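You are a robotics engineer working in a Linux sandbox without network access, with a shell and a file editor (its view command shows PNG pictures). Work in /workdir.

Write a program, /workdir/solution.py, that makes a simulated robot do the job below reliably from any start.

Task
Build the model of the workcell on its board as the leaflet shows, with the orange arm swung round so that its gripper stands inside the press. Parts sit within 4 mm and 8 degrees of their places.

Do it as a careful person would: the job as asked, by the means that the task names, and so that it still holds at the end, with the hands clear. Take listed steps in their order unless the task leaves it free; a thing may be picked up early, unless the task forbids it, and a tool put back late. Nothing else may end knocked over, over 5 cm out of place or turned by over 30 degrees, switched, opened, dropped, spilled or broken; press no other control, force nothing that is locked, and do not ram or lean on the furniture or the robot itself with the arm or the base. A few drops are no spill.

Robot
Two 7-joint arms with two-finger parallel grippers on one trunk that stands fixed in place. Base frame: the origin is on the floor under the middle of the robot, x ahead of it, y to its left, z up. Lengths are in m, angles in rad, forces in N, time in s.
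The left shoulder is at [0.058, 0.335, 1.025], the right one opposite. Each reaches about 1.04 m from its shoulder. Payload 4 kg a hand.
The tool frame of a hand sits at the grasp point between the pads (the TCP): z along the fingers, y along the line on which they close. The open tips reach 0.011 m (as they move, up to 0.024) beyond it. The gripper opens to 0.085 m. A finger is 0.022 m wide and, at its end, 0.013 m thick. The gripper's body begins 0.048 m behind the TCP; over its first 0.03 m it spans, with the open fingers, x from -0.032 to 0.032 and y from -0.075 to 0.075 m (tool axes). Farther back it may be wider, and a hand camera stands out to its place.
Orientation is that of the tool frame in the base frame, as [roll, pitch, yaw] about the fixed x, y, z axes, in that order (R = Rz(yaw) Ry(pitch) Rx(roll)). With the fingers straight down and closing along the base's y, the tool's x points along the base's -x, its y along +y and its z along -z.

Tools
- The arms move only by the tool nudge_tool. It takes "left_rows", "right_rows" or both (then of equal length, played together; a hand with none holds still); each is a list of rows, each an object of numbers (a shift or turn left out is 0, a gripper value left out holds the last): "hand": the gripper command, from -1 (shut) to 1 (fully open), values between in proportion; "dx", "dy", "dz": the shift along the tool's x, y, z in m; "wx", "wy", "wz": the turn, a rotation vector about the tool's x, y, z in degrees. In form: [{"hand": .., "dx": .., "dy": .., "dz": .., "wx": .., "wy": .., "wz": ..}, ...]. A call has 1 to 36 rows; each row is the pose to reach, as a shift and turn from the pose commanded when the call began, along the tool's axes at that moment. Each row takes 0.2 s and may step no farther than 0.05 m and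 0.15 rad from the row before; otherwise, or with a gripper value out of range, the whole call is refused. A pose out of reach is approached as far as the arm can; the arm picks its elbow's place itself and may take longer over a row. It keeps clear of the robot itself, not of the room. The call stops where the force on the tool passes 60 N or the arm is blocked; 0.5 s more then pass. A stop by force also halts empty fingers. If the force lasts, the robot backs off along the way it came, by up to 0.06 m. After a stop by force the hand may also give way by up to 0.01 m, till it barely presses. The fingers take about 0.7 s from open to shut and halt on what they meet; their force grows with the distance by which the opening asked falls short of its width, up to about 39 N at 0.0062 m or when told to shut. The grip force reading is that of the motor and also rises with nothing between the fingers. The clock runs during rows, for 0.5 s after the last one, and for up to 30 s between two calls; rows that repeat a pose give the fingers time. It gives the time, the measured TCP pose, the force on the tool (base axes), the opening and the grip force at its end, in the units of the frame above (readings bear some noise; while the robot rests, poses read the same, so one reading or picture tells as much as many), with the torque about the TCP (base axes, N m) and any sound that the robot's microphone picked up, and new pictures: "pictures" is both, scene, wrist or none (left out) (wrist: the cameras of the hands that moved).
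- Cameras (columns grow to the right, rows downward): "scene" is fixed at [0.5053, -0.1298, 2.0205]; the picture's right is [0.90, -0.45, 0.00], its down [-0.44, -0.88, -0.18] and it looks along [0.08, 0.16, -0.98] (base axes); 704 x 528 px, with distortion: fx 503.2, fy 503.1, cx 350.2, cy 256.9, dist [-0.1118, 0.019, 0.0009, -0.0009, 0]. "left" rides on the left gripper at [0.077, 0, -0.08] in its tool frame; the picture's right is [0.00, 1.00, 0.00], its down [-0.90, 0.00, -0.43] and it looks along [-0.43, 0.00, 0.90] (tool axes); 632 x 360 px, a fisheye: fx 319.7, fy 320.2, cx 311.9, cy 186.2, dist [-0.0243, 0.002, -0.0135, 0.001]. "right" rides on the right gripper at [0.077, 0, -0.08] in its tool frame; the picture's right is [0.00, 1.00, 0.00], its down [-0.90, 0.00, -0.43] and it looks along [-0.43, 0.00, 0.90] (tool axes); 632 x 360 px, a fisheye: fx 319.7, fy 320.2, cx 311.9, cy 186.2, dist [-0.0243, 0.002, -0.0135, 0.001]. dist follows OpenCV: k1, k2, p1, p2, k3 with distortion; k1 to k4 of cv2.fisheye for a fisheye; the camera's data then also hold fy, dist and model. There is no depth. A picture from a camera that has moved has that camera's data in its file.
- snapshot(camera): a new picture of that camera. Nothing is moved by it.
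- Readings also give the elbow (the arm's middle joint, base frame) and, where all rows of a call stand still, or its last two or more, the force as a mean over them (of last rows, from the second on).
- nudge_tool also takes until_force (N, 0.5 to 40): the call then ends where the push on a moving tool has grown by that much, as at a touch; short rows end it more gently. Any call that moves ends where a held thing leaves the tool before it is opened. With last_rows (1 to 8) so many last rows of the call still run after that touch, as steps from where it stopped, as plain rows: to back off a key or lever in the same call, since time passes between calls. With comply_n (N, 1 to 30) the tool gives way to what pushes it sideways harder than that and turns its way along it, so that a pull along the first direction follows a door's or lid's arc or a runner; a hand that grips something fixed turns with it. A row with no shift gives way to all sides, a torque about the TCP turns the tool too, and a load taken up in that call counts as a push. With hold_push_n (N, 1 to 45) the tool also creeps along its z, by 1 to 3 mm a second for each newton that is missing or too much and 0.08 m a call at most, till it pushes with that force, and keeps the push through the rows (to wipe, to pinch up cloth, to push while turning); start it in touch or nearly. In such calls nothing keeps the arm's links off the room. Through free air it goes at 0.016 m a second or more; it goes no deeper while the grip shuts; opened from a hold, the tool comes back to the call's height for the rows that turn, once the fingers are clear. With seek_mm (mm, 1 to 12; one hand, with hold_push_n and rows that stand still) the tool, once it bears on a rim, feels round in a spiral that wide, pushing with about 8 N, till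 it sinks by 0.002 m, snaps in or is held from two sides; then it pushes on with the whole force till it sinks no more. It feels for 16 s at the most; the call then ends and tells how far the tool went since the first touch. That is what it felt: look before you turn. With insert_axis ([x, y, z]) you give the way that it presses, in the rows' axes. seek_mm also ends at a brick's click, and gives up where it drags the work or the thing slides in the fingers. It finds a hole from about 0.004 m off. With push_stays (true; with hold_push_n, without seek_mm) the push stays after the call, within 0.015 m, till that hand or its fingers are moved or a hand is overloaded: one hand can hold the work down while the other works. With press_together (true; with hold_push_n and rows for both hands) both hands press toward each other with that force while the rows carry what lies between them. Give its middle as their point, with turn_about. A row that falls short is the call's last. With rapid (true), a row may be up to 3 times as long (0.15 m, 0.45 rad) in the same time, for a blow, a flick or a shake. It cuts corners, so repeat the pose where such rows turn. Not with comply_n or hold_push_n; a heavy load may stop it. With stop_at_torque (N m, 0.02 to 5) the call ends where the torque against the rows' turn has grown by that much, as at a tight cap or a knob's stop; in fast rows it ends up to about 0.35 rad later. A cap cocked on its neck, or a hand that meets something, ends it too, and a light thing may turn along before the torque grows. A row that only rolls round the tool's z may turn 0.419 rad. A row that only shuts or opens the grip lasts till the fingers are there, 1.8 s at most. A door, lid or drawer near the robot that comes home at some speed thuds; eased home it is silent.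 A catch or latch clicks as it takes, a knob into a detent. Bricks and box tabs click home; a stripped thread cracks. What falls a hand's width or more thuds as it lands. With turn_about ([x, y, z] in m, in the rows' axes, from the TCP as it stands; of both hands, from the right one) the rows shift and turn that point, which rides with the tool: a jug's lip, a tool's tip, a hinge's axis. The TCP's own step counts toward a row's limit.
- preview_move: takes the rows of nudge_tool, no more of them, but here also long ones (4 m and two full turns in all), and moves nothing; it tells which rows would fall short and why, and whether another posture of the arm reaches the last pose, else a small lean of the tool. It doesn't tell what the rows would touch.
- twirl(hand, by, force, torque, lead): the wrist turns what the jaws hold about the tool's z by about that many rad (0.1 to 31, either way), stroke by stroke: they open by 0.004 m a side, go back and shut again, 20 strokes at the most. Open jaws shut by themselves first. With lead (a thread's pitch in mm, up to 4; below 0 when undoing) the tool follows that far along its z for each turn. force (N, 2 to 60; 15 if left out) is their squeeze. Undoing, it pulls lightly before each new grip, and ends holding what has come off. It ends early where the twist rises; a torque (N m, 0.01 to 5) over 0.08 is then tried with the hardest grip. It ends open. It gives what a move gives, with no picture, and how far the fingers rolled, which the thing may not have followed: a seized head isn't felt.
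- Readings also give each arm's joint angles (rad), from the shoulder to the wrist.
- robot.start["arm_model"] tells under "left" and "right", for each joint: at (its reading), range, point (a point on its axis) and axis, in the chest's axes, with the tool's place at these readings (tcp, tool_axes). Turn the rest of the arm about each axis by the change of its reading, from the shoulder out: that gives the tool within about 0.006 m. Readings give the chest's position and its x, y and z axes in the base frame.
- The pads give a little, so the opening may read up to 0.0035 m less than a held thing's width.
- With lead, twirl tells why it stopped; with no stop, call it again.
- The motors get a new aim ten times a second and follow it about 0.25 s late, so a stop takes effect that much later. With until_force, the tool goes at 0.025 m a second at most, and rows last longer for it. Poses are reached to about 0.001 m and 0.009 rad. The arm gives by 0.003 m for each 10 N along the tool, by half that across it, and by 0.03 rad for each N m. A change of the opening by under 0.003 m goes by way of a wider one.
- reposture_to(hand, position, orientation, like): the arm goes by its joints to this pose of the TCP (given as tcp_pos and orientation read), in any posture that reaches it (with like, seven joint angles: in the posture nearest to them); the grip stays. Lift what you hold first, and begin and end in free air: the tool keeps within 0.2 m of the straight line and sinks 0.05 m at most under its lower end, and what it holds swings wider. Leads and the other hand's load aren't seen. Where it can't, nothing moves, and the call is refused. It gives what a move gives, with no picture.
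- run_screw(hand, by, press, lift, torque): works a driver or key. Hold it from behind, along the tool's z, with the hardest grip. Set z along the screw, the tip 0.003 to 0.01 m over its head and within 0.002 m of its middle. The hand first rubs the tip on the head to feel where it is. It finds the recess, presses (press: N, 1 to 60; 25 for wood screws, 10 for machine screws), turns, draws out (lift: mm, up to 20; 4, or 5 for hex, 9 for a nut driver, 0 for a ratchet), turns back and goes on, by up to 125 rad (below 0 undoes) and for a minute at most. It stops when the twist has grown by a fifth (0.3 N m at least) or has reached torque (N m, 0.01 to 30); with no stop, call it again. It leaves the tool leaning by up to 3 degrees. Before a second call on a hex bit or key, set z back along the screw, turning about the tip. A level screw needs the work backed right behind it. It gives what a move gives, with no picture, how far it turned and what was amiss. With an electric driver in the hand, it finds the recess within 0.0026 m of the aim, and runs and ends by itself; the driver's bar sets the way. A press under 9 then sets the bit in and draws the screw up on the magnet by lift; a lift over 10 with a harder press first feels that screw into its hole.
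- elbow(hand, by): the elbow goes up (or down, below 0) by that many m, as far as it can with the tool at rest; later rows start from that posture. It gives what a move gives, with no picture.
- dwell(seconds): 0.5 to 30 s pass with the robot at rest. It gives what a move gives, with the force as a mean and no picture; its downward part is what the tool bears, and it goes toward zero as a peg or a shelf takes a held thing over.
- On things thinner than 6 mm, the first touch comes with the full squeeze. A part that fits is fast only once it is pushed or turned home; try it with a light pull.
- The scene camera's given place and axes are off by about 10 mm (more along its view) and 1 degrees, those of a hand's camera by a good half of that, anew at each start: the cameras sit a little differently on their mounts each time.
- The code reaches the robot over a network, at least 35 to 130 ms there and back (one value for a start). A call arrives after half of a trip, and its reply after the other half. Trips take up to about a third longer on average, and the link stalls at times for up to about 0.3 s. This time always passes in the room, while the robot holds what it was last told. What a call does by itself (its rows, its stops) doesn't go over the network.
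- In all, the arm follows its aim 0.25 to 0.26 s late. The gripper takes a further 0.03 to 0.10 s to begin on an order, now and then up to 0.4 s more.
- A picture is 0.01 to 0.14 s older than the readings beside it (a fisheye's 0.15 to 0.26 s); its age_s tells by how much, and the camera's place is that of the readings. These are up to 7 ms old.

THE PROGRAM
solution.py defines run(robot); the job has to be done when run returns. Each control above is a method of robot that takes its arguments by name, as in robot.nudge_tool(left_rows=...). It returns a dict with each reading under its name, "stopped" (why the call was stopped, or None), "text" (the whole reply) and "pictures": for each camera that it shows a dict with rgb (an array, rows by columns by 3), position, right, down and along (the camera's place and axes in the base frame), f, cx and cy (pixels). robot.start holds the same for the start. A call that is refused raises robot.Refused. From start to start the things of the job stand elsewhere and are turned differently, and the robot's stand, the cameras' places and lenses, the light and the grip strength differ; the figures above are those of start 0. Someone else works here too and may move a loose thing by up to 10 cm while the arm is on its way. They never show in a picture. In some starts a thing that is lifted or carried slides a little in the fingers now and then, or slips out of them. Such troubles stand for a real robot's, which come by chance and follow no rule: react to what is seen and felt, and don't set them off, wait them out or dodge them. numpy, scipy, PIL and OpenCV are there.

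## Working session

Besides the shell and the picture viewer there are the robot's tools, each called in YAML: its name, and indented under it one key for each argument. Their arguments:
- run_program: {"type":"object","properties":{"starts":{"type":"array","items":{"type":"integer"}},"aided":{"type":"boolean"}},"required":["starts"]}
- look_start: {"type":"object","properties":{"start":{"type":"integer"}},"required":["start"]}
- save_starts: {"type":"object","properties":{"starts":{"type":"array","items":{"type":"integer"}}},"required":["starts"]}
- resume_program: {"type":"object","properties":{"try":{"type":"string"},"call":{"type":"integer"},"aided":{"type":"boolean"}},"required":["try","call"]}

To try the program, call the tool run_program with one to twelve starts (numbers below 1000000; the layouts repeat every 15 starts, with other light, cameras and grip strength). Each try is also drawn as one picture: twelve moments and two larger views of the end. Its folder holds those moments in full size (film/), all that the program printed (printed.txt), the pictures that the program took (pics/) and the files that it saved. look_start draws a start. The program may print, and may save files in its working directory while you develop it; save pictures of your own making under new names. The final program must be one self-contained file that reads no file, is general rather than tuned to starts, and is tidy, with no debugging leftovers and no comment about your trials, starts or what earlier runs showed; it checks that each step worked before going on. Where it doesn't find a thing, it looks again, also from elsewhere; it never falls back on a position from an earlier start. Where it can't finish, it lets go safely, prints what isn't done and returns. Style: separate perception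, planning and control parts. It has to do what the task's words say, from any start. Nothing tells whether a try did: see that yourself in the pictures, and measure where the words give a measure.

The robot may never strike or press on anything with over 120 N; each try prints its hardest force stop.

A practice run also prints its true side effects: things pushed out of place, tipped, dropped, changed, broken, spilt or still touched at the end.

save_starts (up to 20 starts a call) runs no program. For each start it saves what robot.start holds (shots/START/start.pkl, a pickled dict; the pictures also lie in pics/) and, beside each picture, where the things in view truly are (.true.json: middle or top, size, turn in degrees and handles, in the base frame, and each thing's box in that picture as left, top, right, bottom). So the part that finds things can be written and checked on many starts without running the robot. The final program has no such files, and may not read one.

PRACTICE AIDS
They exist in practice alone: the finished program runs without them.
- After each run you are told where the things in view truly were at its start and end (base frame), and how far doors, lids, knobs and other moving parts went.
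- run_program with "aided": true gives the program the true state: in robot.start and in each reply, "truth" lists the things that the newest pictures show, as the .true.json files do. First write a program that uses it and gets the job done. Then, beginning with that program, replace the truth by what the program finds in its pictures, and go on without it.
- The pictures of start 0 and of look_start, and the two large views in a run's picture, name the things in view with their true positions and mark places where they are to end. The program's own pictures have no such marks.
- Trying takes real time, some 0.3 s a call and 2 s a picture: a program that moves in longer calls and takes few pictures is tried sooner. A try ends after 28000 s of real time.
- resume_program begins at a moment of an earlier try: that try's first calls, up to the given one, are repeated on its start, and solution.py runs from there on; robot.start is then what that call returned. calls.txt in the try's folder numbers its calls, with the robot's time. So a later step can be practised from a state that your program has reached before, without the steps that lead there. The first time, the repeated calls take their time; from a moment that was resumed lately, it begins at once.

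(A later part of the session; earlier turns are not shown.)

```bash
cd /workdir && cat src/28_scene.py src/30_plan.py
```

```text
def like(name, pose, other):
    """Of the poses that come to the same for a symmetric part, the one whose turn is nearest to another's."""
    period = PERIODS[kind_of(name)]
    return pose @ frame(yaw=period * np.round(wrap(yaw_of(other) - yaw_of(pose)) / period))


def best_views(views, shape, pose, others, count):
    """The views that show most of a shape, and from nearest."""
    points = apply(pose, shape.face_points[::20])
    return sorted(views, key=lambda view: np.linalg.norm(view.pose[:3, 3] - points.mean(0))
                  + view.hidden(points, others).mean())[:count]


class Scene:
    """What is known of the bench: the poses of the board and of the things that have been found."""

    def __init__(self, board):
        self.poses, self.fitted, self.held, self.spots = {"board": board}, set(), None, []
        self.table, self.board_seen = board[2, 3] - BOARD_THICKNESS * MM, board

    def things(self, *left_out):
        """Shapes and poses of the things that can hide others."""
        return [(shape_of(name), pose) for name, pose in self.poses.items() if name not in ("board", *left_out)]

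    def outward(self):
        """The level direction from the press to the pedestal. The orange arm points against it."""
        return unit((self.poses["pedestal"] - self.poses["press"])[:3, 3] * [1, 1, 0])

    def goal(self, name):
        """Where a part belongs on the part that bears it."""
        joint = JOINTS[name]
        goal = self.poses[joint.base] @ frame(np.array(joint.place) * MM)
        if name in SAGS:
            x, y, _ = self.outward()
            goal = turned(goal, np.degrees(np.arctan2(y, x)) - yaw_of(goal), goal[:3, 3])
        return goal

    def nearest_goal(self, name, pose):
        return like(name, self.goal(name), pose)

    def on_board(self, points):
        board = SHAPES["board"]
        return (np.abs(apply(inverse(self.poses["board"]), points)[..., :2]) < board.high[:2]).all(-1)

    def _has_room(self, name, pose):
        """Whether a thing could be there: on the board or beside it, and not inside another thing."""
        points = apply(pose, shape_of(name).face_points[::5])
        feet = points[points[:, 2] < points[:, 2].min() + 5 * MM]
        if abs(self.on_board(feet).mean() - (feet[:, 2].min() > self.table + 4 * MM)) > 0.45:
            return False
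        if "leaflet" in self.poses and name != "leaflet":
            local, leaflet = apply(inverse(self.poses["leaflet"]), feet.mean(0)), SHAPES["leaflet"]
            if abs(local[0]) < leaflet.high[0] and local[1] > leaflet.low[1]:
                return False
        return all((shape.depth(apply(inverse(other), points)) < 2 * MM).mean() < 0.2
                   for shape, other in self.things(name)
                   if np.linalg.norm(apply(other, shape.middle) - points.mean(0)) < shape.radius + 0.1)

    def find(self, name, relief, fallen=False):
        """Searches a patch for a thing that stands on the table, or else that lies anyhow on table or board."""
        kind, shape, others = kind_of(name), shape_of(name), self.things(name)
        guesses = []
        for number, stencil in enumerate(stencils(kind)[:None if fallen else 1]):
            yaws = np.arange(0, 360 if number else PERIODS[kind], np.clip(np.degrees(4 * MM / stencil.radius), 3, 10))
            for level in [self.table] + [self.poses["board"][2, 3]] * fallen:
                found = relief.search(stencil, [level], yaws, colour=0.7)
                guesses += itertools.islice((guess for guess in found if self._has_room(name, guess[1])), 3)
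        found = []
        for score, pose in sorted(guesses, key=lambda guess: -guess[0])[:10]:
            views = best_views(relief.views, shape, pose, (), 4)
            stiffness = slack([4, 4, 3], [4, 4, 6]) if fallen else slack([4, 4, 0.3], [0.05, 0.05, 6])
            fit = fit_pose(views, shape, pose, stiffness, others, (4, 3, 2, 2))
            merit = fit.support * min(1, 0.3 + colour_share(views, shape, fit.pose, others)) * min(1, fit.count / 100)
            if merit > (0.3 if kind == "leaflet" else 0.5):
                found.append((score + merit * (kind != "leaflet"), fit.pose))
        if found:
            self.poses[name] = like(name, max(found, key=lambda entry: entry[0])[1], self.poses["board"])
        return bool(found)

    def at_goal(self, name, place):
        """Whether a place is so near to a part's goal that the part may have got in there."""
        ready = JOINTS[name].base in (*self.fitted, "board") and (name not in SAGS or "press" in self.poses)
        return ready and np.linalg.norm(self.goal(name)[:2, 3] - place[:2]) < 0.03 + shape_of(name).radius

    def find_all(self, views):
        """Searches the whole bench for the things that are still missing. Gives the names of those not found."""
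        if "leaflet" not in self.poses:
            self.find("leaflet", Relief(views, BENCH[0, :2], BENCH[1, :2] + [0.1, 0], 0.25, 4 * MM))
        relief = Relief(views, *BENCH[:, :2], 0.11)
        missing = [name for name in JOINTS if name not in self.poses and not self.find(name, relief)]
        self.spots = self.spots or [np.r_[apply(pose, shape.middle)[:2], self.table] for shape, pose in self.things("leaflet")]
        fences = ["right fence", "left fence"]
        if all(name in self.poses and name not in self.fitted for name in fences):
            self.poses.update(zip(fences, sorted((self.poses[name] for name in fences), key=lambda pose: pose[1, 3])))
        return missing

    def steady(self, view, load=()):
        """Corrects a view's pose by where it shows the board, which is loose and may have been pushed a little."""
        board, others, fits = self.poses["board"], self.things() + list(load), []
        for x, y in sorted(itertools.product(range(-8, 9, 4), repeat=2), key=np.linalg.norm):
            start = shifted(self.board_seen, [x * MM, y * MM, 0])
            fits.append(fit_pose([view], SHAPES["board"], start, slack(1.8, [0.2, 0.2, 0.4]), others, (6, 4, 2, 2)))
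            if fits[-1].support > 0.84 or fits[-1].count < 60:
                break
        fit = max(fits, key=lambda fit: fit.support)
        if fit.support > 0.5 and fit.count > 60:
            view.pose = board @ inverse(fit.pose) @ view.pose
            if np.linalg.norm((fit.pose - self.board_seen)[:2, 3]) > 3.5 * MM and fit.count > 200:
                self.board_seen = frame([*fit.pose[:2, 3], board[2, 3]], yaw_of(fit.pose))

    def catch_up(self):
        """Moves the board, and all that is on it, to where it was last seen."""
        motion = self.board_seen @ inverse(self.poses["board"])
        riders = [name for name, pose in self.poses.items() if self.on_board(pose[:3, 3])]
        self.poses.update({name: motion @ self.poses[name] for name in riders})

    def refit(self, name, views, stiffness, reaches, load=()):
        return fit_pose(views, shape_of(name), self.poses[name], stiffness, self.things(name) + list(load), reaches)

    def is_home(self, name, pose, views, load):
        """Whether a held part is home on its peg, while the part that bears it may have yielded to the push."""
        joint, others = JOINTS[name], self.things(JOINTS[name].base) + load
        starts = [self.poses[joint.base] @ moved(np.eye(4), np.r_[0, 0, 0, 0, -np.radians(pitch), 0], -30 * MM * UP)
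                  for pitch in (0, 2.5, 5, 9)]
        fit = max((fit_pose(views, shape_of(joint.base), start, slack(2, 1.5), others, (6, 4, 2, 2)) for start in starts),
                  key=lambda fit: fit.support)
        return fit.support > 0.5 and np.linalg.norm(apply(fit.pose, np.array(joint.place) * MM) - pose[:3, 3]) < 6 * MM

    def check(self, name, views, load=()):
        """Measures a part at its goal, where it may also sit high or askew. True if it is well seated."""
        shape, joint, others = shape_of(name), JOINTS[name], self.things(name) + list(load)
        seat = self.nearest_goal(name, self.poses.pop(name, self.poses["board"]))
        self.fitted.discard(name)
        seat = seat @ frame(rotation=spin([0, -np.radians(SAGS.get(name, 0)), 0]))
        stiffness = slack([1.5, 1.5, 1], [0.5, 1, 2], seat[:3, :3]) if name in SAGS else slack([1.5, 1.5, 0.5], [0.2, 0.2, 2])
        best = fit_pose(views, shape, seat, stiffness, others, (6, 4, 2, 2))
        if best.support < 0.85:
            starts = [seat @ frame(UP * joint.depth * MM)]
            for axis, corner in itertools.product((0, 1), (shape.low, shape.high)):
                edge = np.eye(3)[axis] * corner[axis]
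                tilt = np.cross(UP, unit(edge)) * min(joint.depth * MM / (shape.high - shape.low)[axis], 0.25)
                starts += [seat @ moved(np.eye(4), np.r_[unit(edge) * -slip * MM, tilt * share], edge)
                           for slip, share in ((0, 0.5), (0, 1), (5, 1), (8, 1.4))]
            fits = [fit_pose(views, shape, start, slack(3, 2.5), others, (8, 5, 3, 2, 2)) for start in starts]
            askew = max(fits, key=lambda fit: fit.found.sum())
            if askew.support > best.support + 0.15 / np.sqrt(len(views)) and askew.count > 0.7 * best.count:
                best = askew
        if best.support > 0.4:
            self.poses[name], step = best.pose, step_between(seat, best.pose)
            if np.linalg.norm(step[:3]) < 3.2 * MM and np.linalg.norm(step[3:]) < np.radians(5):
                self.fitted.add(name)
        return name in self.fitted

    def unsettled(self, views):
        """The fitted parts that the views do not show where they were. A part that bears a good one is good."""
        names, bearers = [], set()
        for name in [name for name in reversed(JOINTS) if name in self.fitted]:
            shape, pose, others = shape_of(name), self.poses[name], self.things(name)
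            fit = fit_pose(best_views(views, shape, pose, others, 3), shape, pose, slack(1, 1), others, (4, 2, 2))
            if name in bearers or fit.support > 0.45 or fit.count < 50:
                bearers.add(JOINTS[name].base)
            else:
                names.insert(0, name)
        return names

    def gone(self, view, load=()):
        """The loose parts that the view should show well, but does not."""
        names = []
        for name in set(self.poses) & set(JOINTS) - self.fitted:
            points = apply(self.poses[name], shape_of(name).face_points[::20])
            others = self.things(name) + list(load)
            if np.linalg.norm(points.mean(0) - view.pose[:3, 3]) < 0.35 and view.hidden(points, others).mean() < 0.4:
                fit = self.refit(name, [view], slack([2, 2, 0.5], [0.1, 0.1, 2]), (5, 3, 2), load)
                colour = colour_share([view], shape_of(name), fit.pose, others)
                if fit.count > 20 and fit.support < 0.4 and colour < 0.3:
                    names.append(name)
        return names


class Load:
    """A part between the fingers, kept as its pose in the frame of the hand's camera.

    The edges in the first picture serve as marks, by which later pictures show whether the part has slid."""

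    def __init__(self, name, view, expected, others):
        self.name, self.shape = name, shape_of(name)
        along = unit(np.cross(UP, view.tool[:3, 1]))
        fits = [fit_pose([view], self.shape, shifted(expected, along * shift * MM), slack([3, 3, 0.7], [0.2, 0.2, 2]),
                         others, (10, 6, 4, 3, 2, 2)) for shift in (0, -4, 4, -8, 8)]
        best = max(fits, key=lambda fit: fit.support)
        best = fits[0] if fits[0].support > best.support - 0.05 else best
        self.place, self.support = inverse(view.pose) @ best.pose, best.support
        edges = edges_of(view, self.shape, best.pose, others, lone=False)
        offsets, weights = edges.match(2)
        ranges = np.linalg.norm(edges.points - view.pose[:3, 3], axis=1)
        marks = edges.points + edges.sideways * (offsets * ranges / view.focal[0])[:, None]
        keep = weights > 0.25
        self.marks = apply(inverse(best.pose), marks[keep])
        self.sideways, self.telling = edges.sideways[keep] @ best.pose[:3, :3], np.abs(edges.across[keep, 1]) > 0.5

    def seen_from(self, camera):
        return camera @ self.place

    def _slides(self, view, xs, zs, turns):
        """Poses that the part may have slid to, and the stiffness of a fit that lets it slide."""
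        pose, axes = self.seen_from(view.pose), view.tool[:3, :3]
        starts = [moved(pose, np.r_[axes @ [x * MM, 0, z * MM], axes[:, 1] * np.radians(turn)], view.tool[:3, 3])
                  for x, z, turn in itertools.product(xs, zs, turns)]
        return starts, slack([3, 0.3, 3], [0.3, 3, 0.3], axes)

    def follow(self, view):
        """Takes note if the part has slid or turned between the pads. False if the marks do not show any more."""
        def marks_at(pose):
            return [Edges(view, apply(pose, self.marks), self.sideways @ pose[:3, :3].T, 1.0)]

        kept = fit_edges(marks_at, self.seen_from(view.pose), slack(0.15, 0.1), (2, 2))
        if kept.found[self.telling].mean() > 0.75:
            return True
        starts, stiffness = self._slides(view, (0, -5, 5), (0, 4, 8, 12), (0, -4, 4, -8, 8, -13, 13, -19, 19))
        slid = max((fit_edges(marks_at, start, stiffness, (8, 5, 3, 2, 2)) for start in starts),
                   key=lambda fit: fit.found.sum() - 100 * np.linalg.norm((fit.pose - kept.pose)[:3, 3]))
        if slid.found.sum() > kept.found.sum() + 0.2 * self.telling.sum() + 3:
            self.place = inverse(view.pose) @ slid.pose
        return max(kept.support, slid.support) > 0.4

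    def follow_from_aside(self, view, aside, others):
        """The same for a flat part, which its own hand sees edge-on, by a view from the other hand."""
        starts, stiffness = self._slides(view, (0,), (0, 6, 12), (0, -6, 6, -13, 13, -20, 20))
        best = fit_pose([aside], self.shape, starts[0], stiffness, others, (3, 2, 2))
        if best.support < 0.7:
            fits = [fit_pose([aside], self.shape, start, stiffness, others, (8, 5, 3, 2, 2)) for start in starts]
            best = max([best, *fits], key=lambda fit: fit.found.sum())
        if best.support > 0.4:
            self.place = inverse(view.pose) @ best.pose
        return best.support > 0.4


# ======================================================================================
# Planning
# ======================================================================================

SIDES = ("left", "right")
SHOULDERS = {"left": np.array([0.059, 0.335, 1.025]), "right": np.array([0.059, -0.335, 1.025])}
UPPER_ARM, LOWER_ARM, HAND, REACH = 0.422, 0.3147, 0.3095, 0.731
WIDEST = 0.085


@dataclass
class Pinch:
    """Where pads can bear on a part (mm): their line of closing, the width, and how far the tips pass the spots."""
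    axis: int
    width: float
    spots: list
    bite: float
    cost: float = 0.0


PINCHES = {
    "conveyor": [Pinch(0, 41.6, [(0, 0, 44)], 14), Pinch(0, 41.6, [(0, -25, 44), (0, 25, 44)], 14, 1.5)],
< truncated lines 262-297 >
...aligned(self, pose):
        """The part's pose once the pads have closed on it."""
        return turned(pose, self.twist, apply(pose, self.grip.spot))


@functools.cache
def grips(kind):
    """All grips at which the shut hand touches the part with its pads alone."""
    points, found = SHAPES[kind].face_points, []
    for pinch in PINCHES[kind]:
        width, closing = pinch.width * MM, np.eye(3)[pinch.axis]
        boxes = hand_boxes(width) + np.array([[0.8], [-0.8]]) * MM
        for spot, angle in itertools.product(np.array(pinch.spots) * MM, np.radians(np.arange(0, 360, 5))):
            fingers = spin(closing * angle) @ -UP
            for line, short in itertools.product((closing, -closing), (0, 2, 4) if pinch.bite < 10 else (0,)):
                pose = frame(spot + fingers * ((pinch.bite - short) * MM - fingertip(width)),
                             rotation=np.c_[np.cross(line, fingers), line, fingers])
                local = apply(inverse(pose), points)[:, None]
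                if not ((local > boxes[:, 0]) & (local < boxes[:, 1])).all(2).any():
                    found.append(Grip(pose, spot, width, pinch.cost + short / pinch.bite))
    return found


@functools.cache
def hand_points(gap):
    """Points all over the hand, in its tool frame."""
    points = []
    for number, (low, high) in enumerate(hand_boxes(gap)):
        counts = np.ceil((high - low) / ((5 if number < 2 else 9) * MM)).astype(int) + 1
        cells = np.indices(counts).reshape(3, -1).T
        points.append(low + (high - low) * cells[((cells == 0) | (cells == counts - 1)).any(1)] / (counts - 1))
    return np.vstack(points)


def excess(value, easy, limit):
    """A cost that is 0 up to an easy value, 1 at the limit and infinite beyond it."""
    share = np.maximum((value - easy) / (limit - easy), 0)
    return np.where(share > 1, np.inf, share ** 2)


def strain(side, tools):
    """A cost for how near an arm with its elbow up comes to its limits at each of some tool poses."""
    def angle(a, b):
        return np.degrees(np.arccos(np.clip((a * b).sum(-1), -1, 1)))

    camera, closing, fingers, places = np.moveaxis(tools[..., :3, :], -1, 0)
    reach = places - HAND * fingers - SHOULDERS[side]
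    length, along = np.linalg.norm(reach, axis=-1), unit(reach)
    across = unit(np.cross(UP, along))
    bend = np.arccos(np.minimum((length ** 2 + LOWER_ARM ** 2 - UPPER_ARM ** 2) / (2 * length * LOWER_ARM), 1))
    lower_arm = along * np.cos(bend)[..., None] + np.cross(across, along) * np.sin(bend)[..., None]
    hinge, flex, lean = unit(np.cross(lower_arm, fingers)), angle(lower_arm, fingers), angle(fingers, -UP)
    return (excess(length, 0.70, REACH) + excess(angle(across, hinge), 70, 110) + excess(flex, 35, 12)
            + excess(flex, 100, 113) + excess(angle(-hinge, closing), 110, 155)
            + excess(angle(closing, -np.eye(3)[1]), 100, 140) + 2.5 * excess(lean, 0, 78)
            + excess(angle(camera, UP), 90, 135) + excess(np.abs(closing[..., 2]), 0.1, 0.6))


def within_reach(side, tool):
    """The tool pose, drawn level toward the shoulder if it is too far out."""
    reach = tool[:3, 3] - HAND * tool[:3, 2] - SHOULDERS[side]
    room = np.sqrt(max(REACH ** 2 - reach[2] ** 2, 0.1))
    return shifted(tool, np.r_[unit(reach[:2]) * min(room - np.linalg.norm(reach[:2]), 0), 0])


def way_back(tools):
    """The direction in which the hand leaves a part."""
    return unit(0.4 * UP - tools[..., :3, 2])


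def backed_off(tool, shape, pose):
    """The tool pose, drawn back till the fingertips are clear of a part."""
    tips, way = apply(tool, [0, 0, fingertip(0)]), way_back(tool)
    return shifted(tool, way * max(((apply(pose, shape.corners) - tips) @ way).max() + 15 * MM, 45 * MM))


def cheapest(bounds, cost_of):
    """The least of some results (cost, ...) that are slow to work out, given a lower bound for each cost."""
    best = (np.inf,)
    for index in np.argsort(bounds):
        if bounds[index] >= best[0]:
            break
        best = min(best, cost_of(index), key=lambda result: result[0])
    return best


class HeightMap:
    """The top of some things over a grid."""

    CELL = 2 * MM

    def __init__(self, things, floor=0.0):
        points = np.vstack([np.zeros((1, 3)) + [*BENCH[:, :2].mean(0), floor]]
                           + [apply(pose, np.vstack([shape.face_points, shape.edge_points])) for shape, pose in things])
        self.origin = points[:, :2].min(0) - 20 * self.CELL
        cells = np.round((points[:, :2] - self.origin) / self.CELL).astype(int)
        self.heights, self.grown = np.full(cells.max(0) + 20, floor, np.float32), {}
        np.maximum.at(self.heights, tuple(cells.T), points[:, 2])

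    def lack(self, points, margin, headroom=None):
        """How far the points would have to rise to keep a margin (mm) from the things."""
        if margin not in self.grown:
            size = 2 * round(margin * MM / self.CELL) + 1
            self.grown[margin] = cv2.dilate(self.heights, cv2.getStructuringElement(cv2.MORPH_ELLIPSE, (size, size)))
        i, j = np.clip(((points[:, :2] - self.origin) / self.CELL + 0.5).astype(int), 0, np.array(self.heights.shape) - 1).T
        return (self.grown[margin][i, j] - points[:, 2]).max() + (margin if headroom is None else headroom) * MM


def blend(start, heading, end, count):
    """Tool poses from one to another, the heading going on from the given one and the wrist going straight."""
    first, first_swing = heading_and_swing(start)
    last, last_swing = heading_and_swing(end)
    first = heading + wrap(first - heading)
    poses = []
    for share in np.linspace(0, 1, count + 1):
        rotation = attitude(first + (last - first) * share, first_swing + (last_swing - first_swing) * share)
        place, fingers = (start[:3, 2:] + (end[:3, 2:] - start[:3, 2:]) * share).T[::-1]
        poses.append(frame(place + HAND * (rotation[:, 2] - fingers) * [1, 1, 0], rotation=rotation))
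    return poses


def obstacles(scene):
    """The top of all that is on the bench. While a part is missing, it might be anywhere."""
    unknown = max([2 * shape_of(name).radius for name in JOINTS if name not in scene.poses and name != scene.held],
                  default=0)
    return HeightMap(scene.things() + [(SHAPES["board"], scene.poses["board"])], scene.table + min(unknown, 0.13))


def route(scene, side, start, heading, end, points):
    """Legs of tool poses that go up, across and down, as low as is clear for points that ride with the tool."""
    turn = abs(heading_and_swing(end)[0] - heading) + np.degrees(np.linalg.norm(start[:3, 2] - end[:3, 2]))
    count = int(max(np.linalg.norm(end[:3, 3] - start[:3, 3]) / 0.015, turn / 4)) + 1
    across = [within_reach(side, pose) for pose in blend(start, heading, end, count)]
    if scene:
        things = obstacles(scene)
        for _ in range(3):
            height = max(pose[2, 3] + things.lack(apply(pose, points), 20) for pose in across)
            across = [within_reach(side, shifted(pose, UP * max(height - pose[2, 3], 0))) for pose in across]

    def upright(tool, top):
        return [within_reach(side, shifted(tool, UP * rise)) for rise in np.linspace(0, top[2, 3] - tool[2, 3], 8)[1:-1]]

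    legs = [[start, *upright(start, across[0]), across[0]], across, [across[-1], *upright(end, across[-1])[::-1], end]]
    return [leg for leg in legs if leg is across or np.linalg.norm(leg[0] - leg[-1]) > MM]


def lookout(scene, side, mount, target, distance, heading=0, lean=25):
    """A free tool pose from which the hand's camera looks at a point, as nearly as the arm reaches."""
    rotation = leaning(heading, lean)
    tool = within_reach(side, frame(target - rotation @ (mount[:3, 3] + mount[:3, 2] * distance), rotation=rotation))
    rise = obstacles(scene).lack(apply(tool, hand_points(WIDEST)), 20) if scene else 0
    return within_reach(side, shifted(tool, UP * max(rise, 0)))


class Planner:
    """Chooses how to carry one part: straight to its place, or first to a spot where it can be gripped anew."""

    REGRIP, FLIP = 4.0, 8.0

    def __init__(self, scene, name, barred=()):
        self.scene, self.name, self.kind, self.shape = scene, name, kind_of(name), shape_of(name)
        base = JOINTS[name].base
        self.base = [(shape_of(base), scene.poses[base])] * (base != "board")
        self.floor = HeightMap([(SHAPES["board"], scene.poses["board"])], scene.table)
        self.clutter = HeightMap(scene.things(name, base))
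        self.grips = grips(self.kind)
        self.grip_poses = np.array([grip.pose for grip in self.grips])
        self.grip_costs = np.array([[grip.cost + sum(3 * (side == old.side and np.abs(grip.pose - old.grip.pose).max() < 0.1)
                                                     for old in barred) for grip in self.grips] for side in SIDES])
        pose = scene.poses[name]
        twist = 0 if scene.on_board(pose[:3, 3]) or tilt_of(pose) > 3 else 60 if self.kind == "fence" else 20
        self.twists = np.arange(-twist, twist + 1, 10)

    def _crowding(self, points):
        if self.floor.lack(points, 4, 2) > 0:
            return np.inf
        return next((cost for margin, cost in ((20, 0), (14, 0.2), (10, 0.6), (7, 1.5), (4, 4))
                     if self.clutter.lack(points, margin) <= 0), np.inf)

    def _access(self, side, tool, grip, opening, pose, outline):
        """The cost of the hand's way in to a part, or out from it."""
        back = backed_off(tool, self.shape, pose)
        if np.linalg.norm(within_reach(side, back) - back) > 3 * MM:
            return np.inf
        points = apply(tool, hand_points(round(opening, 3)))
        points = np.vstack([points + (back - tool)[:3, 3] * share for share in (0, 0.4, 1)])
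        if outline.lack(points, 4, 2) > 0:
            return np.inf
        return self._crowding(np.vstack([points, apply(tool, hand_points(round(grip.width, 3)))]))

    def _strains(self, tools):
        """Costs by side for tool poses, infinite where the hand would be in the table."""
        corners = np.array([corner for low, high in hand_boxes(0.04) for corner in itertools.product(*zip(low, high))])
        lowest = (tools[..., 2, :3] @ corners.T).min(-1) + tools[..., 2, 3]
        return np.array([np.where(lowest > self.scene.table - 3 * MM, strain(side, tools), np.inf) for side in SIDES])

    def _best(self, start, goals):
        """The best Transfer from a pose to one of some (pose, cost, is final) goals, or None."""
        outlines = functools.cache(
            lambda goal: HeightMap([(self.shape, start if goal is None else goals[goal][0]), *self.base]))
        spots = apply(start, [grip.spot for grip in self.grips])
        picks = np.array([frame(yaw=twist) @ start for twist in self.twists]) @ self.grip_poses[:, None]
        picks[..., :3, 3] += spots[:, None] - np.stack([apply(frame(yaw=twist), spots) for twist in self.twists], 1)
        places = np.array([goal[0] for goal in goals]) @ self.grip_poses[:, None]
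        pick_costs = self._strains(picks) + np.abs(self.twists) / (25 if self.kind == "fence" else 8)
        place_costs = self._strains(places) + [goal[1] for goal in goals]

        def pick(arm, number, twist):
            grip, tool = self.grips[number], picks[number, twist]
            swept = [apply(turned(start, self.twists[twist] * share, spots[number]), self.shape.edge_points)
                     for share in (0.5, 1)]
            cost = pick_costs[arm, number, twist] + (self._crowding(np.vstack(swept) + 4 * MM * UP) if self.twists[twist] else 0)
            openings = np.minimum(grip.width + (np.array([22, 13]) + abs(self.twists[twist])) * MM, WIDEST)
            return (*cheapest([cost, cost + 0.5], lambda k: (
                cost + 0.5 * k + self._access(SIDES[arm], tool, grip, openings[k], start, outlines(None)), openings[k])),
                self.twists[twist])

        def place(arm, number, goal):
            grip = self.grips[number]
            return place_costs[arm, number, goal] + self._access(
                SIDES[arm], places[number, goal], grip, release_gap(grip), goals[goal][0], outlines(goal)), goal

        def carry(index):
            arm, number = divmod(index, len(self.grips))
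            cost, *taking = cheapest(pick_costs[arm, number], functools.partial(pick, arm, number))
            if cost == np.inf:
                return (cost,)
            more, *goal = cheapest(place_costs[arm, number], functools.partial(place, arm, number))
            return cost + more + self.grip_costs[arm, number], arm, number, *taking, *goal

        cost, *choice = cheapest((self.grip_costs + pick_costs.min(2) + place_costs.min(2)).ravel(), carry)
        if cost == np.inf:
            return None
        arm, number, opening, twist, goal = choice
        return Transfer(self.name, SIDES[arm], self.grips[number], twist, opening, goals[goal][0], goals[goal][2], cost)

    def _stages(self, rests):
        """Poses in which the part can be put down: on the open middle of the board, or where parts have stood."""
        board, stages, things = self.scene.poses["board"], [], HeightMap(self.scene.things(self.name))
        spots = [*apply(board, [(x * MM, 30 * MM, 0) for x in (-30, 20, 70)]), *self.scene.spots]
        for rest, spot, yaw in itertools.product(rests, spots, yaw_of(board) + np.arange(0, 360, 30)):
            pose = frame(yaw=yaw) @ rest
            pose = shifted(pose, spot - apply(pose, self.shape.middle) * [1, 1, 0])
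            points = apply(pose, self.shape.edge_points)
            feet = apply(inverse(board), points[points[:, 2] < spot[2] + MM] - 2 * MM * UP)
            flat = (SHAPES["board"].depth(feet) < 0).all() or spot[2] < board[2, 3] - 5 * MM
            if flat and things.lack(points, 14) < 0 and self.floor.lack(points, 10, 0) < MM:
                stages.append(pose)
        return stages

    def transfer(self):
        """The first carry of the cheapest way to the part's place, or None."""
        start, goal = self.scene.poses[self.name], self.scene.goal(self.name)
        finals = [goal @ frame(yaw=turn) for turn in range(0, 360, PERIODS[self.kind])]

        def turning(pose):
            return np.linalg.norm(step_between(start, pose)[3:]) / 1.5

        goals = [(pose, turning(pose) + self.FLIP * (number > 0 and tilt_of(start) < 45), True)
                 for number, pose in enumerate(finals)]
        best = self._best(start, goals)
        rests = self.shape.rests()
        for group, good in ((rests[:1], 3 * self.REGRIP), (rests[1:], np.inf)):
            if best and best.cost < good:
                break
            onward = [(stage, self._best(stage, goals)) for stage in self._stages(group)]
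            goals = goals + [(stage, self.REGRIP + way.cost + turning(stage), False) for stage, way in onward if way]
            best = self._best(start, goals)
        return best


def release_gap(grip):
    return min(grip.width + 13 * MM, WIDEST)
```

```bash
cd /workdir && cat src/40_control.py
```

```text
# ======================================================================================
# Control
# ======================================================================================

class Trouble(Exception):
    """A step did not work out."""


class Arm:
    """One arm with its hand and camera."""

    def __init__(self, robot, side):
        self.robot, self.side, self.sign = robot, side, 1 if side == "left" else -1
        self._read(robot.start)
        picture = robot.start["pictures"][side]
        axes = Rotation.from_matrix(np.transpose([picture["right"], picture["down"], picture["along"]]))
        self.mount = inverse(self.tool) @ frame(picture["position"], rotation=axes.as_matrix())
        self.rest, self.parked = frame((0.42, self.sign * 0.45, 1.1), rotation=attitude(0)), False

    def _read(self, reply):
        rotation = Rotation.from_euler("xyz", reply[f"{self.side}_orientation"]).as_matrix()
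        self.tool = frame(reply[f"{self.side}_tcp_pos"], rotation=rotation)
        self.gap, self.stopped = reply[f"{self.side}_finger_gap"], reply["stopped"]
        self.joints = reply[f"{self.side}_joint angles"]
        roll = -self.sign * np.degrees(self.joints[6])
        self.heading = roll + wrap(heading_and_swing(self.tool)[0] - roll)

    def _play(self, start, poses, gap=None, **options):
        rows = []
        for pose in poses:
            local = inverse(start) @ pose
            values = np.r_[local[:3, 3], np.degrees(turn_of(local))].tolist()
            rows.append(dict(zip(("dx", "dy", "dz", "wx", "wy", "wz"), values)))
            if gap is not None:
                rows[-1]["hand"] = float(np.clip(2 * gap / WIDEST - 1, -1, 1))
        self.parked = False
        try:
            self._read(self.robot.nudge_tool(**{f"{self.side}_rows": rows}, **options))
        except self.robot.Refused as refusal:
            raise Trouble(str(refusal)) from refusal

    def move(self, path, pace=0.04, gap=None, **options):
        """Goes through some tool poses at a pace in metres a row. False if the robot stopped on the way."""
        path = [self.tool, *path]
        steps = [step_between(a, b) for a, b in zip(path, path[1:])]
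        effort = np.cumsum([0] + [max(np.linalg.norm(step[:3]), np.linalg.norm(step[3:]) / 3.3, 1e-9) for step in steps])
        poses = []
        for mark in np.interp(np.linspace(0, effort[-1], int(effort[-1] / pace) + 2), effort, np.arange(len(path))):
            index = min(int(mark), len(steps) - 1)
            poses.append(moved(path[index], steps[index] * (mark - index), path[index][:3, 3]))
        for first in range(0, len(poses) - 1, 22):
            self._play(poses[first], poses[first + 1:first + 23], gap, **options)
            if self.stopped:
                return False
        return True

    def _untwist(self):
        """If the wrist has flipped over, rises into free air and takes up the usual posture again."""
        if abs(self.joints[4]) < 2.3 and self.joints[5] > 0:
            return
        self.move([within_reach(self.side, shifted(self.tool, UP * max(1.03 - self.tool[2, 3], 0)))], 0.025)
        usual = [*self.robot.start[f"{self.side}_joint angles"][:6], 0.0]
        angles = Rotation.from_matrix(self.rest[:3, :3]).as_euler("xyz").tolist()
        with contextlib.suppress(self.robot.Refused):
            self._read(self.robot.reposture_to(
                hand=self.side, position=self.rest[:3, 3].tolist(), orientation=angles, like=usual))

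    def travel(self, scene, end, points, pace=0.04, gap=None):
        """Goes to a tool pose over the things on the bench."""
        for _ in range(2):
            self._untwist()
            for leg in route(scene, self.side, self.tool, self.heading, end, points):
                if not self.move(leg[1:], pace, gap):
                    raise Trouble(self.stopped)
            miss = step_between(self.tool, end)
            if np.linalg.norm(miss[:3]) < 8 * MM and np.linalg.norm(miss[3:]) < 0.045:
                return
        raise Trouble("the arm fell short")

    def set_gap(self, gap):
        self._play(self.tool, [self.tool], gap)

    def press(self, force, **options):
        """Pushes straight down while the tool stands still."""
        self._play(self.tool, [self.tool] * 6, hold_push_n=force, insert_axis=(-self.tool[2, :3]).tolist(), **options)

    def look(self):
        self._read(self.robot.dwell(seconds=0.5))
        picture = self.robot.snapshot(camera=self.side)["pictures"][self.side]
        return View(picture, self.tool, self.gap, self.tool @ self.mount)

    def park(self, scene):
        if not self.parked:
            self.travel(scene, self.rest, hand_points(WIDEST))
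            self.parked = True


class Builder:
    """Surveys the bench, then fits the parts one after the other and checks each."""

    ATTEMPTS = 12

    def __init__(self, robot):
        self.arms = {side: Arm(robot, side) for side in SIDES}
        self.scene, self.load, self.last_seen, self.stands, self.dropped = None, None, {}, {}, False

    def _other(self, side):
        return self.arms[SIDES[1 - SIDES.index(side)]]

    def _use(self, side):
        """One arm works at a time; the other waits aside."""
        self._other(side).park(self.scene)
        return self.arms[side]

    def _view(self, side, target, distance, heading=0, lean=25):
        arm = self._use(side)
        pose = lookout(self.scene, side, arm.mount, np.asarray(target), distance, heading, lean)
        arm.travel(self.scene, pose, hand_points(WIDEST), gap=WIDEST)
        return arm.look()

    # ---- finding things

    def _first_sight(self):
        """Looks along the bench till the board shows."""
        middle = BENCH.mean(0)
        for side, x, y in (("left", -0.08, 0.1), ("left", 0, 0.35), ("right", -0.08, -0.1), ("right", 0, -0.35)):
            view = self._view(side, middle + [x, y, 0], 0.35)
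            fit = find_board(view)
            if fit:
                return side, view, fit
        raise Trouble("the board was not found")

    def _sweep(self, side, centre):
        """Views of one arm's half of the bench, from above."""
        sign = self.arms[side].sign
        return [self._view(side, centre + [x, sign * y, 0], 0.32) for x, y in ((-0.1, 0.29), (0.02, 0.42), (0.18, 0.3))]

    def survey(self):
        """Finds the board, calibrates both cameras on it and finds the parts."""
        side, view, first = self._first_sight()
        centre, taken = first.pose[:3, 3], [(side, view)]
        for side in sorted(SIDES, key=lambda other: other != side):
            sign = self.arms[side].sign
            views = [self._view(side, centre + [0, sign * 0.08, 0], 0.35)] if side != taken[0][0] else []
            views += self._sweep(side, centre)
            views.append(self._view(side, centre + [0, sign * 0.05, 0], 0.3, -sign * 80, 55))
            views.append(self._view(side, centre + [0, sign * 0.07, 0], 0.26, sign * 80, -10))
            taken += [(side, view) for view in views]
        sightings = [(side, view, fit) for side, view in taken if (fit := find_board(view, first.pose))]
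        board, mounts = calibrate(sightings, {side: arm.mount for side, arm in self.arms.items()})
        for side, view in taken:
            self.arms[side].mount, view.pose = mounts[side], view.tool @ mounts[side]
        self.scene = Scene(board)
        self.scene.find_all([view for _, view in taken])

    def _lose(self, name, place=None):
        pose = self.scene.poses.pop(name, None)
        self.scene.fitted.discard(name)
        self.last_seen[name] = apply(pose, shape_of(name).middle) if place is None else place

    def _views_around(self, centre):
        """Steadied views of a point on the board from four sides."""
        views = []
        for side in sorted(SIDES, key=lambda side: self.arms[side].parked):
            sign = self.arms[side].sign
            views += [self._view(side, centre + [0, sign * 0.06, 0], 0.3, -sign * heading, lean)
                      for heading, lean in ((80, 55), (0, 25))]
        for view in views:
            self.scene.steady(view)
        return views

    def _search(self, name):
        """Looks for a part in its goal and around where it was last seen, then all over the bench."""
        scene, centre, views = self.scene, self.scene.poses["board"][:3, 3], []
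        if name in self.last_seen:
            near = np.r_[self.last_seen[name][:2], scene.table]
            if scene.at_goal(name, near):
                scene.check(name, self._views_around(scene.goal(name)[:3, 3]))
            side = "left" if near[1] > 0 else "right"
            for x, y in ((-0.06, -0.05), (0.05, 0.05), (0.08, -0.08), (-0.08, 0.08)):
                if name in scene.poses:
                    return
                views.append(self._view(side, near + [x, y, 0], 0.32))
                scene.steady(views[-1])
                if len(views) % 2 == 0 and scene.find(name, Relief(views, near[:2] - 0.16, near[:2] + 0.16, 0.12), True):
                    return
        for side in SIDES:
            views += self._sweep(side, centre)
            views += [self._view(side, centre + [x, self.arms[side].sign * 0.08, 0], 0.32) for x in (-0.07, 0.12)]
        if not scene.find(name, Relief(views, *BENCH[:, :2], 0.12, 3 * MM), True):
            raise Trouble(f"the {name} was not found")

    def _watch(self, view, load=()):
        """Takes note of loose parts that are no longer where they were."""
        gone = self.scene.gone(view, load)
        for name in gone:
            self._lose(name)
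        return gone

    def inspect(self):
        """Looks at the model from all sides. Parts that are out of place count as loose again."""
        scene, self.dropped = self.scene, False
        views = self._views_around(scene.poses["board"][:3, 3] + 0.05 * UP)
        for name in scene.unsettled(views):
            if not (scene.at_goal(name, scene.poses[name][:3, 3]) and scene.check(name, views)):
                print(f"{name}: it is out of place")
                scene.fitted.discard(name)

    # ---- one carry

    def _take(self, arm, transfer):
        scene, name, grip, shape = self.scene, transfer.name, transfer.grip, shape_of(transfer.name)
        for _ in range(3):
            pose = scene.poses[name]
            back = backed_off(transfer.aligned(pose) @ grip.pose, shape, pose)
            arm.travel(scene, within_reach(arm.side, back), hand_points(round(transfer.opening, 3)), gap=transfer.opening)
            view = arm.look()
            if gone := self._watch(view):
                raise Trouble(f"not where it was: {', '.join(gone)}")
            fit = scene.refit(name, [view], slack([3, 3, 0.5], [0.2, 0.2, 3]), (10, 6, 4, 2, 2))
            if fit.support < 0.45:
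                self._lose(name)
                raise Trouble("it does not show where it was")
            scene.poses[name] = fit.pose
            if np.linalg.norm(apply(fit.pose, grip.spot) - apply(pose, grip.spot)) < 5 * MM:
                break
        pose = transfer.aligned(scene.poses[name])
        tool = pose @ grip.pose
        back = shifted(tool, way_back(tool) * (arm.tool - tool)[2, 3] / way_back(tool)[2])
        if not arm.move([within_reach(arm.side, back), tool], 0.02, until_force=7):
            arm.move([back], 0.02)
            self._lose(name)
            raise Trouble("the fingers met something")
        arm.set_gap(0)
        load = Load(name, arm.look(), pose, scene.things(name))
        if abs(arm.gap - grip.width) > min(5 * MM, 0.6 * grip.width) or load.support < 0.4:
            arm.set_gap(transfer.opening)
            arm.move([back], 0.02)
            self._lose(name)
            raise Trouble("the grip missed")
        self.load, scene.held = load, name
        if name not in self.stands or not scene.at_goal(name, pose[:3, 3]):
            self.stands[name] = pose
        del scene.poses[name]

    def _held(self, arm):
        """The load's pose in the tool frame."""
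        return self.load.seen_from(arm.mount)

    def _carry(self, arm, pose):
        held = self._held(arm)
        points = np.vstack([hand_points(round(arm.gap, 3)), apply(held, self.load.shape.face_points)])
        self._use(arm.side).travel(self.scene, within_reach(arm.side, pose @ inverse(held)), points, 0.025)

    def _witness(self, arm, transfer):
        """Where a hand sees too little of its own work, brings the other to look on, and gives that arm."""
        if kind_of(transfer.name) not in ("fence", "gripper") or not transfer.final:
            return None
        other = self._other(arm.side)
        target = transfer.goal[:3, 3] + ([-0.18, 0, -0.05] if transfer.name == "gripper" else [-0.2, other.sign * 0.02, 0.03])
        pose = lookout(self.scene, other.side, other.mount, target, 0.26, -other.sign * 75, 35)
        other.travel(self.scene, pose, hand_points(WIDEST), gap=WIDEST)
        return other

    def _behold(self, arm, witness):
        """Steadied views of a hand and its witness, and the shapes and poses of that hand and its load."""
        views = [each.look() for each in (arm, witness) if each]
        load = [(self.load.shape, self.load.seen_from(views[0].pose))] if self.load else []
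        for view in views:
            self.scene.steady(view, load)
        hand = views[0].pose @ inverse(arm.mount)
        return views, [(hand_shape(round(arm.gap, 3)), hand)] * bool(witness)

    def _measure(self, arm, transfer, witness):
        """The load's pose and its goal, as the newest pictures show them."""
        scene, name, load = self.scene, transfer.name, self.load
        views, hand = self._behold(arm, witness)
        if kind_of(name) == "fence":
            found = not witness or load.follow_from_aside(*views, scene.things())
        else:
            found = load.follow(views[0])
        if not found or arm.gap < transfer.grip.width / 2:
            raise Trouble("it is not in the hand as it was")
        pose, base = load.seen_from(views[0].pose), JOINTS[name].base
        if not transfer.final:
            return pose, transfer.goal
        if base != "board":
            stiffness = slack(1, [0.7, 0.7, 1]) if witness else slack([0.5, 0.5, 0.3], [0.1, 0.1, 1])
            fit = scene.refit(base, views, stiffness, (5, 3, 2, 2), [(load.shape, pose), *hand])
            if fit.support > 0.5:
                scene.poses[base] = fit.pose
        return pose, scene.nearest_goal(name, pose)

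    def _line_up(self, arm, transfer, witness, height, turn=0.0, tolerance=1.3 * MM):
        """Brings the load to a height above its goal. Gives the tool pose that would seat it."""
        for look in range(5):
            pose, goal = self._measure(arm, transfer, witness)
            step = step_between(pose, turned(goal, turn, goal[:3, 3]))
            if np.linalg.norm(step[3:5]) < np.radians(0.6):
                step[3:5] = 0
            seated = moved(arm.tool, step, pose[:3, 3])
            errors = np.linalg.norm(step[:2]) + self.load.shape.radius * np.linalg.norm(step[3:]) / 2
            if look == 4 or (errors < tolerance and abs(step[2] + height) < 3 * MM):
                break
            above = shifted(seated, UP * max(-step[2], height + 3 * MM))
            if not arm.move([above, shifted(seated, UP * height)], 0.003):
                raise Trouble(arm.stopped)
        return seated

    def _push_in(self, arm, seated, depth, seek):
        """Lowers the load and presses on it; on a rim it may feel for the way in. True if it went in."""
        arm.move([shifted(seated, UP * (depth + 1.5 * MM)), shifted(seated, -2 * MM * UP)], 0.002, until_force=4)
        for options in [{}] + [{"seek_mm": 3}] * seek:
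            if arm.gap > 1.5 * MM:
                arm.press(5, **options)
                if arm.tool[2, 3] - seated[2, 3] < depth / 2:
                    return True
        return False

    def _slip_on(self, arm, seated, depth, witness):
        """Lowers the gripper onto its peg and jiggles it home. The orange arm yields, so a miss is seen, not felt."""
        inward, way = -self.scene.outward(), ((0.5, depth / MM + 1.5), (0.5, 4), (2.5, -2), (-2, -3), (2, -3), (0, -3))
        arm.move([shifted(seated, (inward * along + UP * height) * MM) for along, height in way], 0.0013, until_force=4)
        views, hand = self._behold(arm, witness)
        pose = self.load.seen_from(views[0].pose)
        return self.scene.is_home("gripper", pose, views, [(self.load.shape, pose), *hand])

    def _insert(self, arm, transfer, witness):
        """Puts the load into its place; where it catches, lifts it and lines it up anew."""
        name, depth = transfer.name, JOINTS[transfer.name].depth * MM
        for number, twist in enumerate(np.degrees(np.array([0, 0, 1, -1, 2, -2]) * 0.7 * MM / self.load.shape.radius)):
            seated = self._line_up(arm, transfer, witness, depth + 3 * MM, twist)
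            if name == "gripper":
                entered = self._slip_on(arm, seated, depth, witness)
            else:
                entered = self._push_in(arm, seated, depth, seek=number > 0)
            if arm.gap < transfer.grip.width / 2:
                raise Trouble("it has left the hand")
            if entered:
                return
            if not arm.move([shifted(arm.tool, UP * (seated[2, 3] + depth + 8 * MM - arm.tool[2, 3]))], 0.005):
                raise Trouble(arm.stopped)
        raise Trouble("it does not go in")

    def _swing(self, arm):
        """With the gripper on its peg and still in hand, swings the orange arm to the middle of the press."""
        aside = np.cross(UP, self.scene.outward())
        miss = (self.scene.poses["press"] - self.scene.goal("gripper"))[:3, 3] @ aside
        if abs(miss) > MM:
            arm.move([shifted(arm.tool, aside * miss)], 0.002, until_force=5)

    def _release(self, arm, grip, pose):
        arm.set_gap(release_gap(grip))
        name, self.load, self.scene.held = self.load.name, None, None
        self.scene.poses[name] = pose
        arm.move([within_reach(arm.side, backed_off(arm.tool, shape_of(name), pose))], 0.015)

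    def _set_down(self, arm, grip, floor):
        """Lowers the load till it touches something or its underside is just below a height, and lets go."""
        lowest = apply(arm.tool @ self._held(arm), self.load.shape.corners)[:, 2].min()
        arm.move([shifted(arm.tool, UP * (floor - 4 * MM - lowest))], 0.004, until_force=3)
        self._release(arm, grip, arm.tool @ self._held(arm))

    def _put(self, arm, transfer):
        scene, name = self.scene, transfer.name
        self._carry(arm, shifted(transfer.goal, UP * (14 + JOINTS[name].depth * transfer.final) * MM))
        witness = self._witness(arm, transfer)
        if not transfer.final:
            self._line_up(arm, transfer, witness, 12 * MM, tolerance=5 * MM)
            self._set_down(arm, transfer.grip, apply(transfer.goal, self.load.shape.corners)[:, 2].min())
            return
        self._insert(arm, transfer, witness)
        if name == "gripper":
            self._swing(arm)
        self._release(arm, transfer.grip, scene.nearest_goal(name, transfer.goal))
        if not scene.check(name, *self._behold(arm, witness)):
            self._lose(name, transfer.goal[:3, 3])
            raise Trouble("it does not show in its place")

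    def _recover(self, arm, transfer):
        """After a trouble: a part that is still held goes back to where it stood, one that has slipped is missing."""
        name = transfer.name
        if arm.gap > 1.5 * MM:
            try:
                self._carry(arm, shifted(self.stands[name], 25 * MM * UP))
            except Trouble as trouble:
                print(f"{name}: {trouble}")
        if arm.gap > 1.5 * MM:
            self._set_down(arm, transfer.grip, self.scene.table)
        else:
            self.load = self.scene.held = None
            self._lose(name, arm.tool[:3, 3])
            self.dropped = True
            arm.move([within_reach(arm.side, shifted(arm.tool, way_back(arm.tool) * 0.04))], 0.015)

    def _step(self, name, barred):
        """Finds what is missing, or else carries a part once."""
        scene = self.scene
        scene.catch_up()
        if missing := [other for other in JOINTS if other not in scene.poses]:
            return self._search(missing[0])
        if self.dropped and scene.fitted:
            return self.inspect()
        transfer = Planner(scene, name, barred).transfer()
        if transfer is None:
            self._lose(name)
            raise Trouble("no way to grip it was found")
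        arm = self._use(transfer.side)
        try:
            self._take(arm, transfer)
            self._put(arm, transfer)
        except Trouble:
            barred.append(transfer)
            if self.load:
                self._recover(arm, transfer)
            raise

    def build(self):
        """Works through the leaflet's steps till a last look finds all parts in place, or one part fails for good."""
        self.survey()
        tries, barred = collections.Counter(), collections.defaultdict(list)
        while True:
            if not self.undone():
                self.inspect()
            if not self.undone():
                return
            name = self.undone()[0]
            tries[name] += 1
            if tries[name] > self.ATTEMPTS:
                raise Trouble(f"the {name} could not be fitted")
            try:
                self._step(name, barred[name])
            except Trouble as trouble:
                print(f"{name}: {trouble}")

    def undone(self):
        return [name for name in JOINTS if not self.scene or name not in self.scene.fitted]

    def finish(self):
        """Takes both hands out of the way."""
        for arm in self.arms.values():
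            with contextlib.suppress(Trouble):
                arm.park(self.scene)


def run(robot):
    builder = Builder(robot)
    try:
        builder.build()
    except Trouble as trouble:
        print(f"Stopped: {trouble}")
    builder.finish()
    print(f"Not fitted: {', '.join(builder.undone())}" if builder.undone() else "The model is built.")
```

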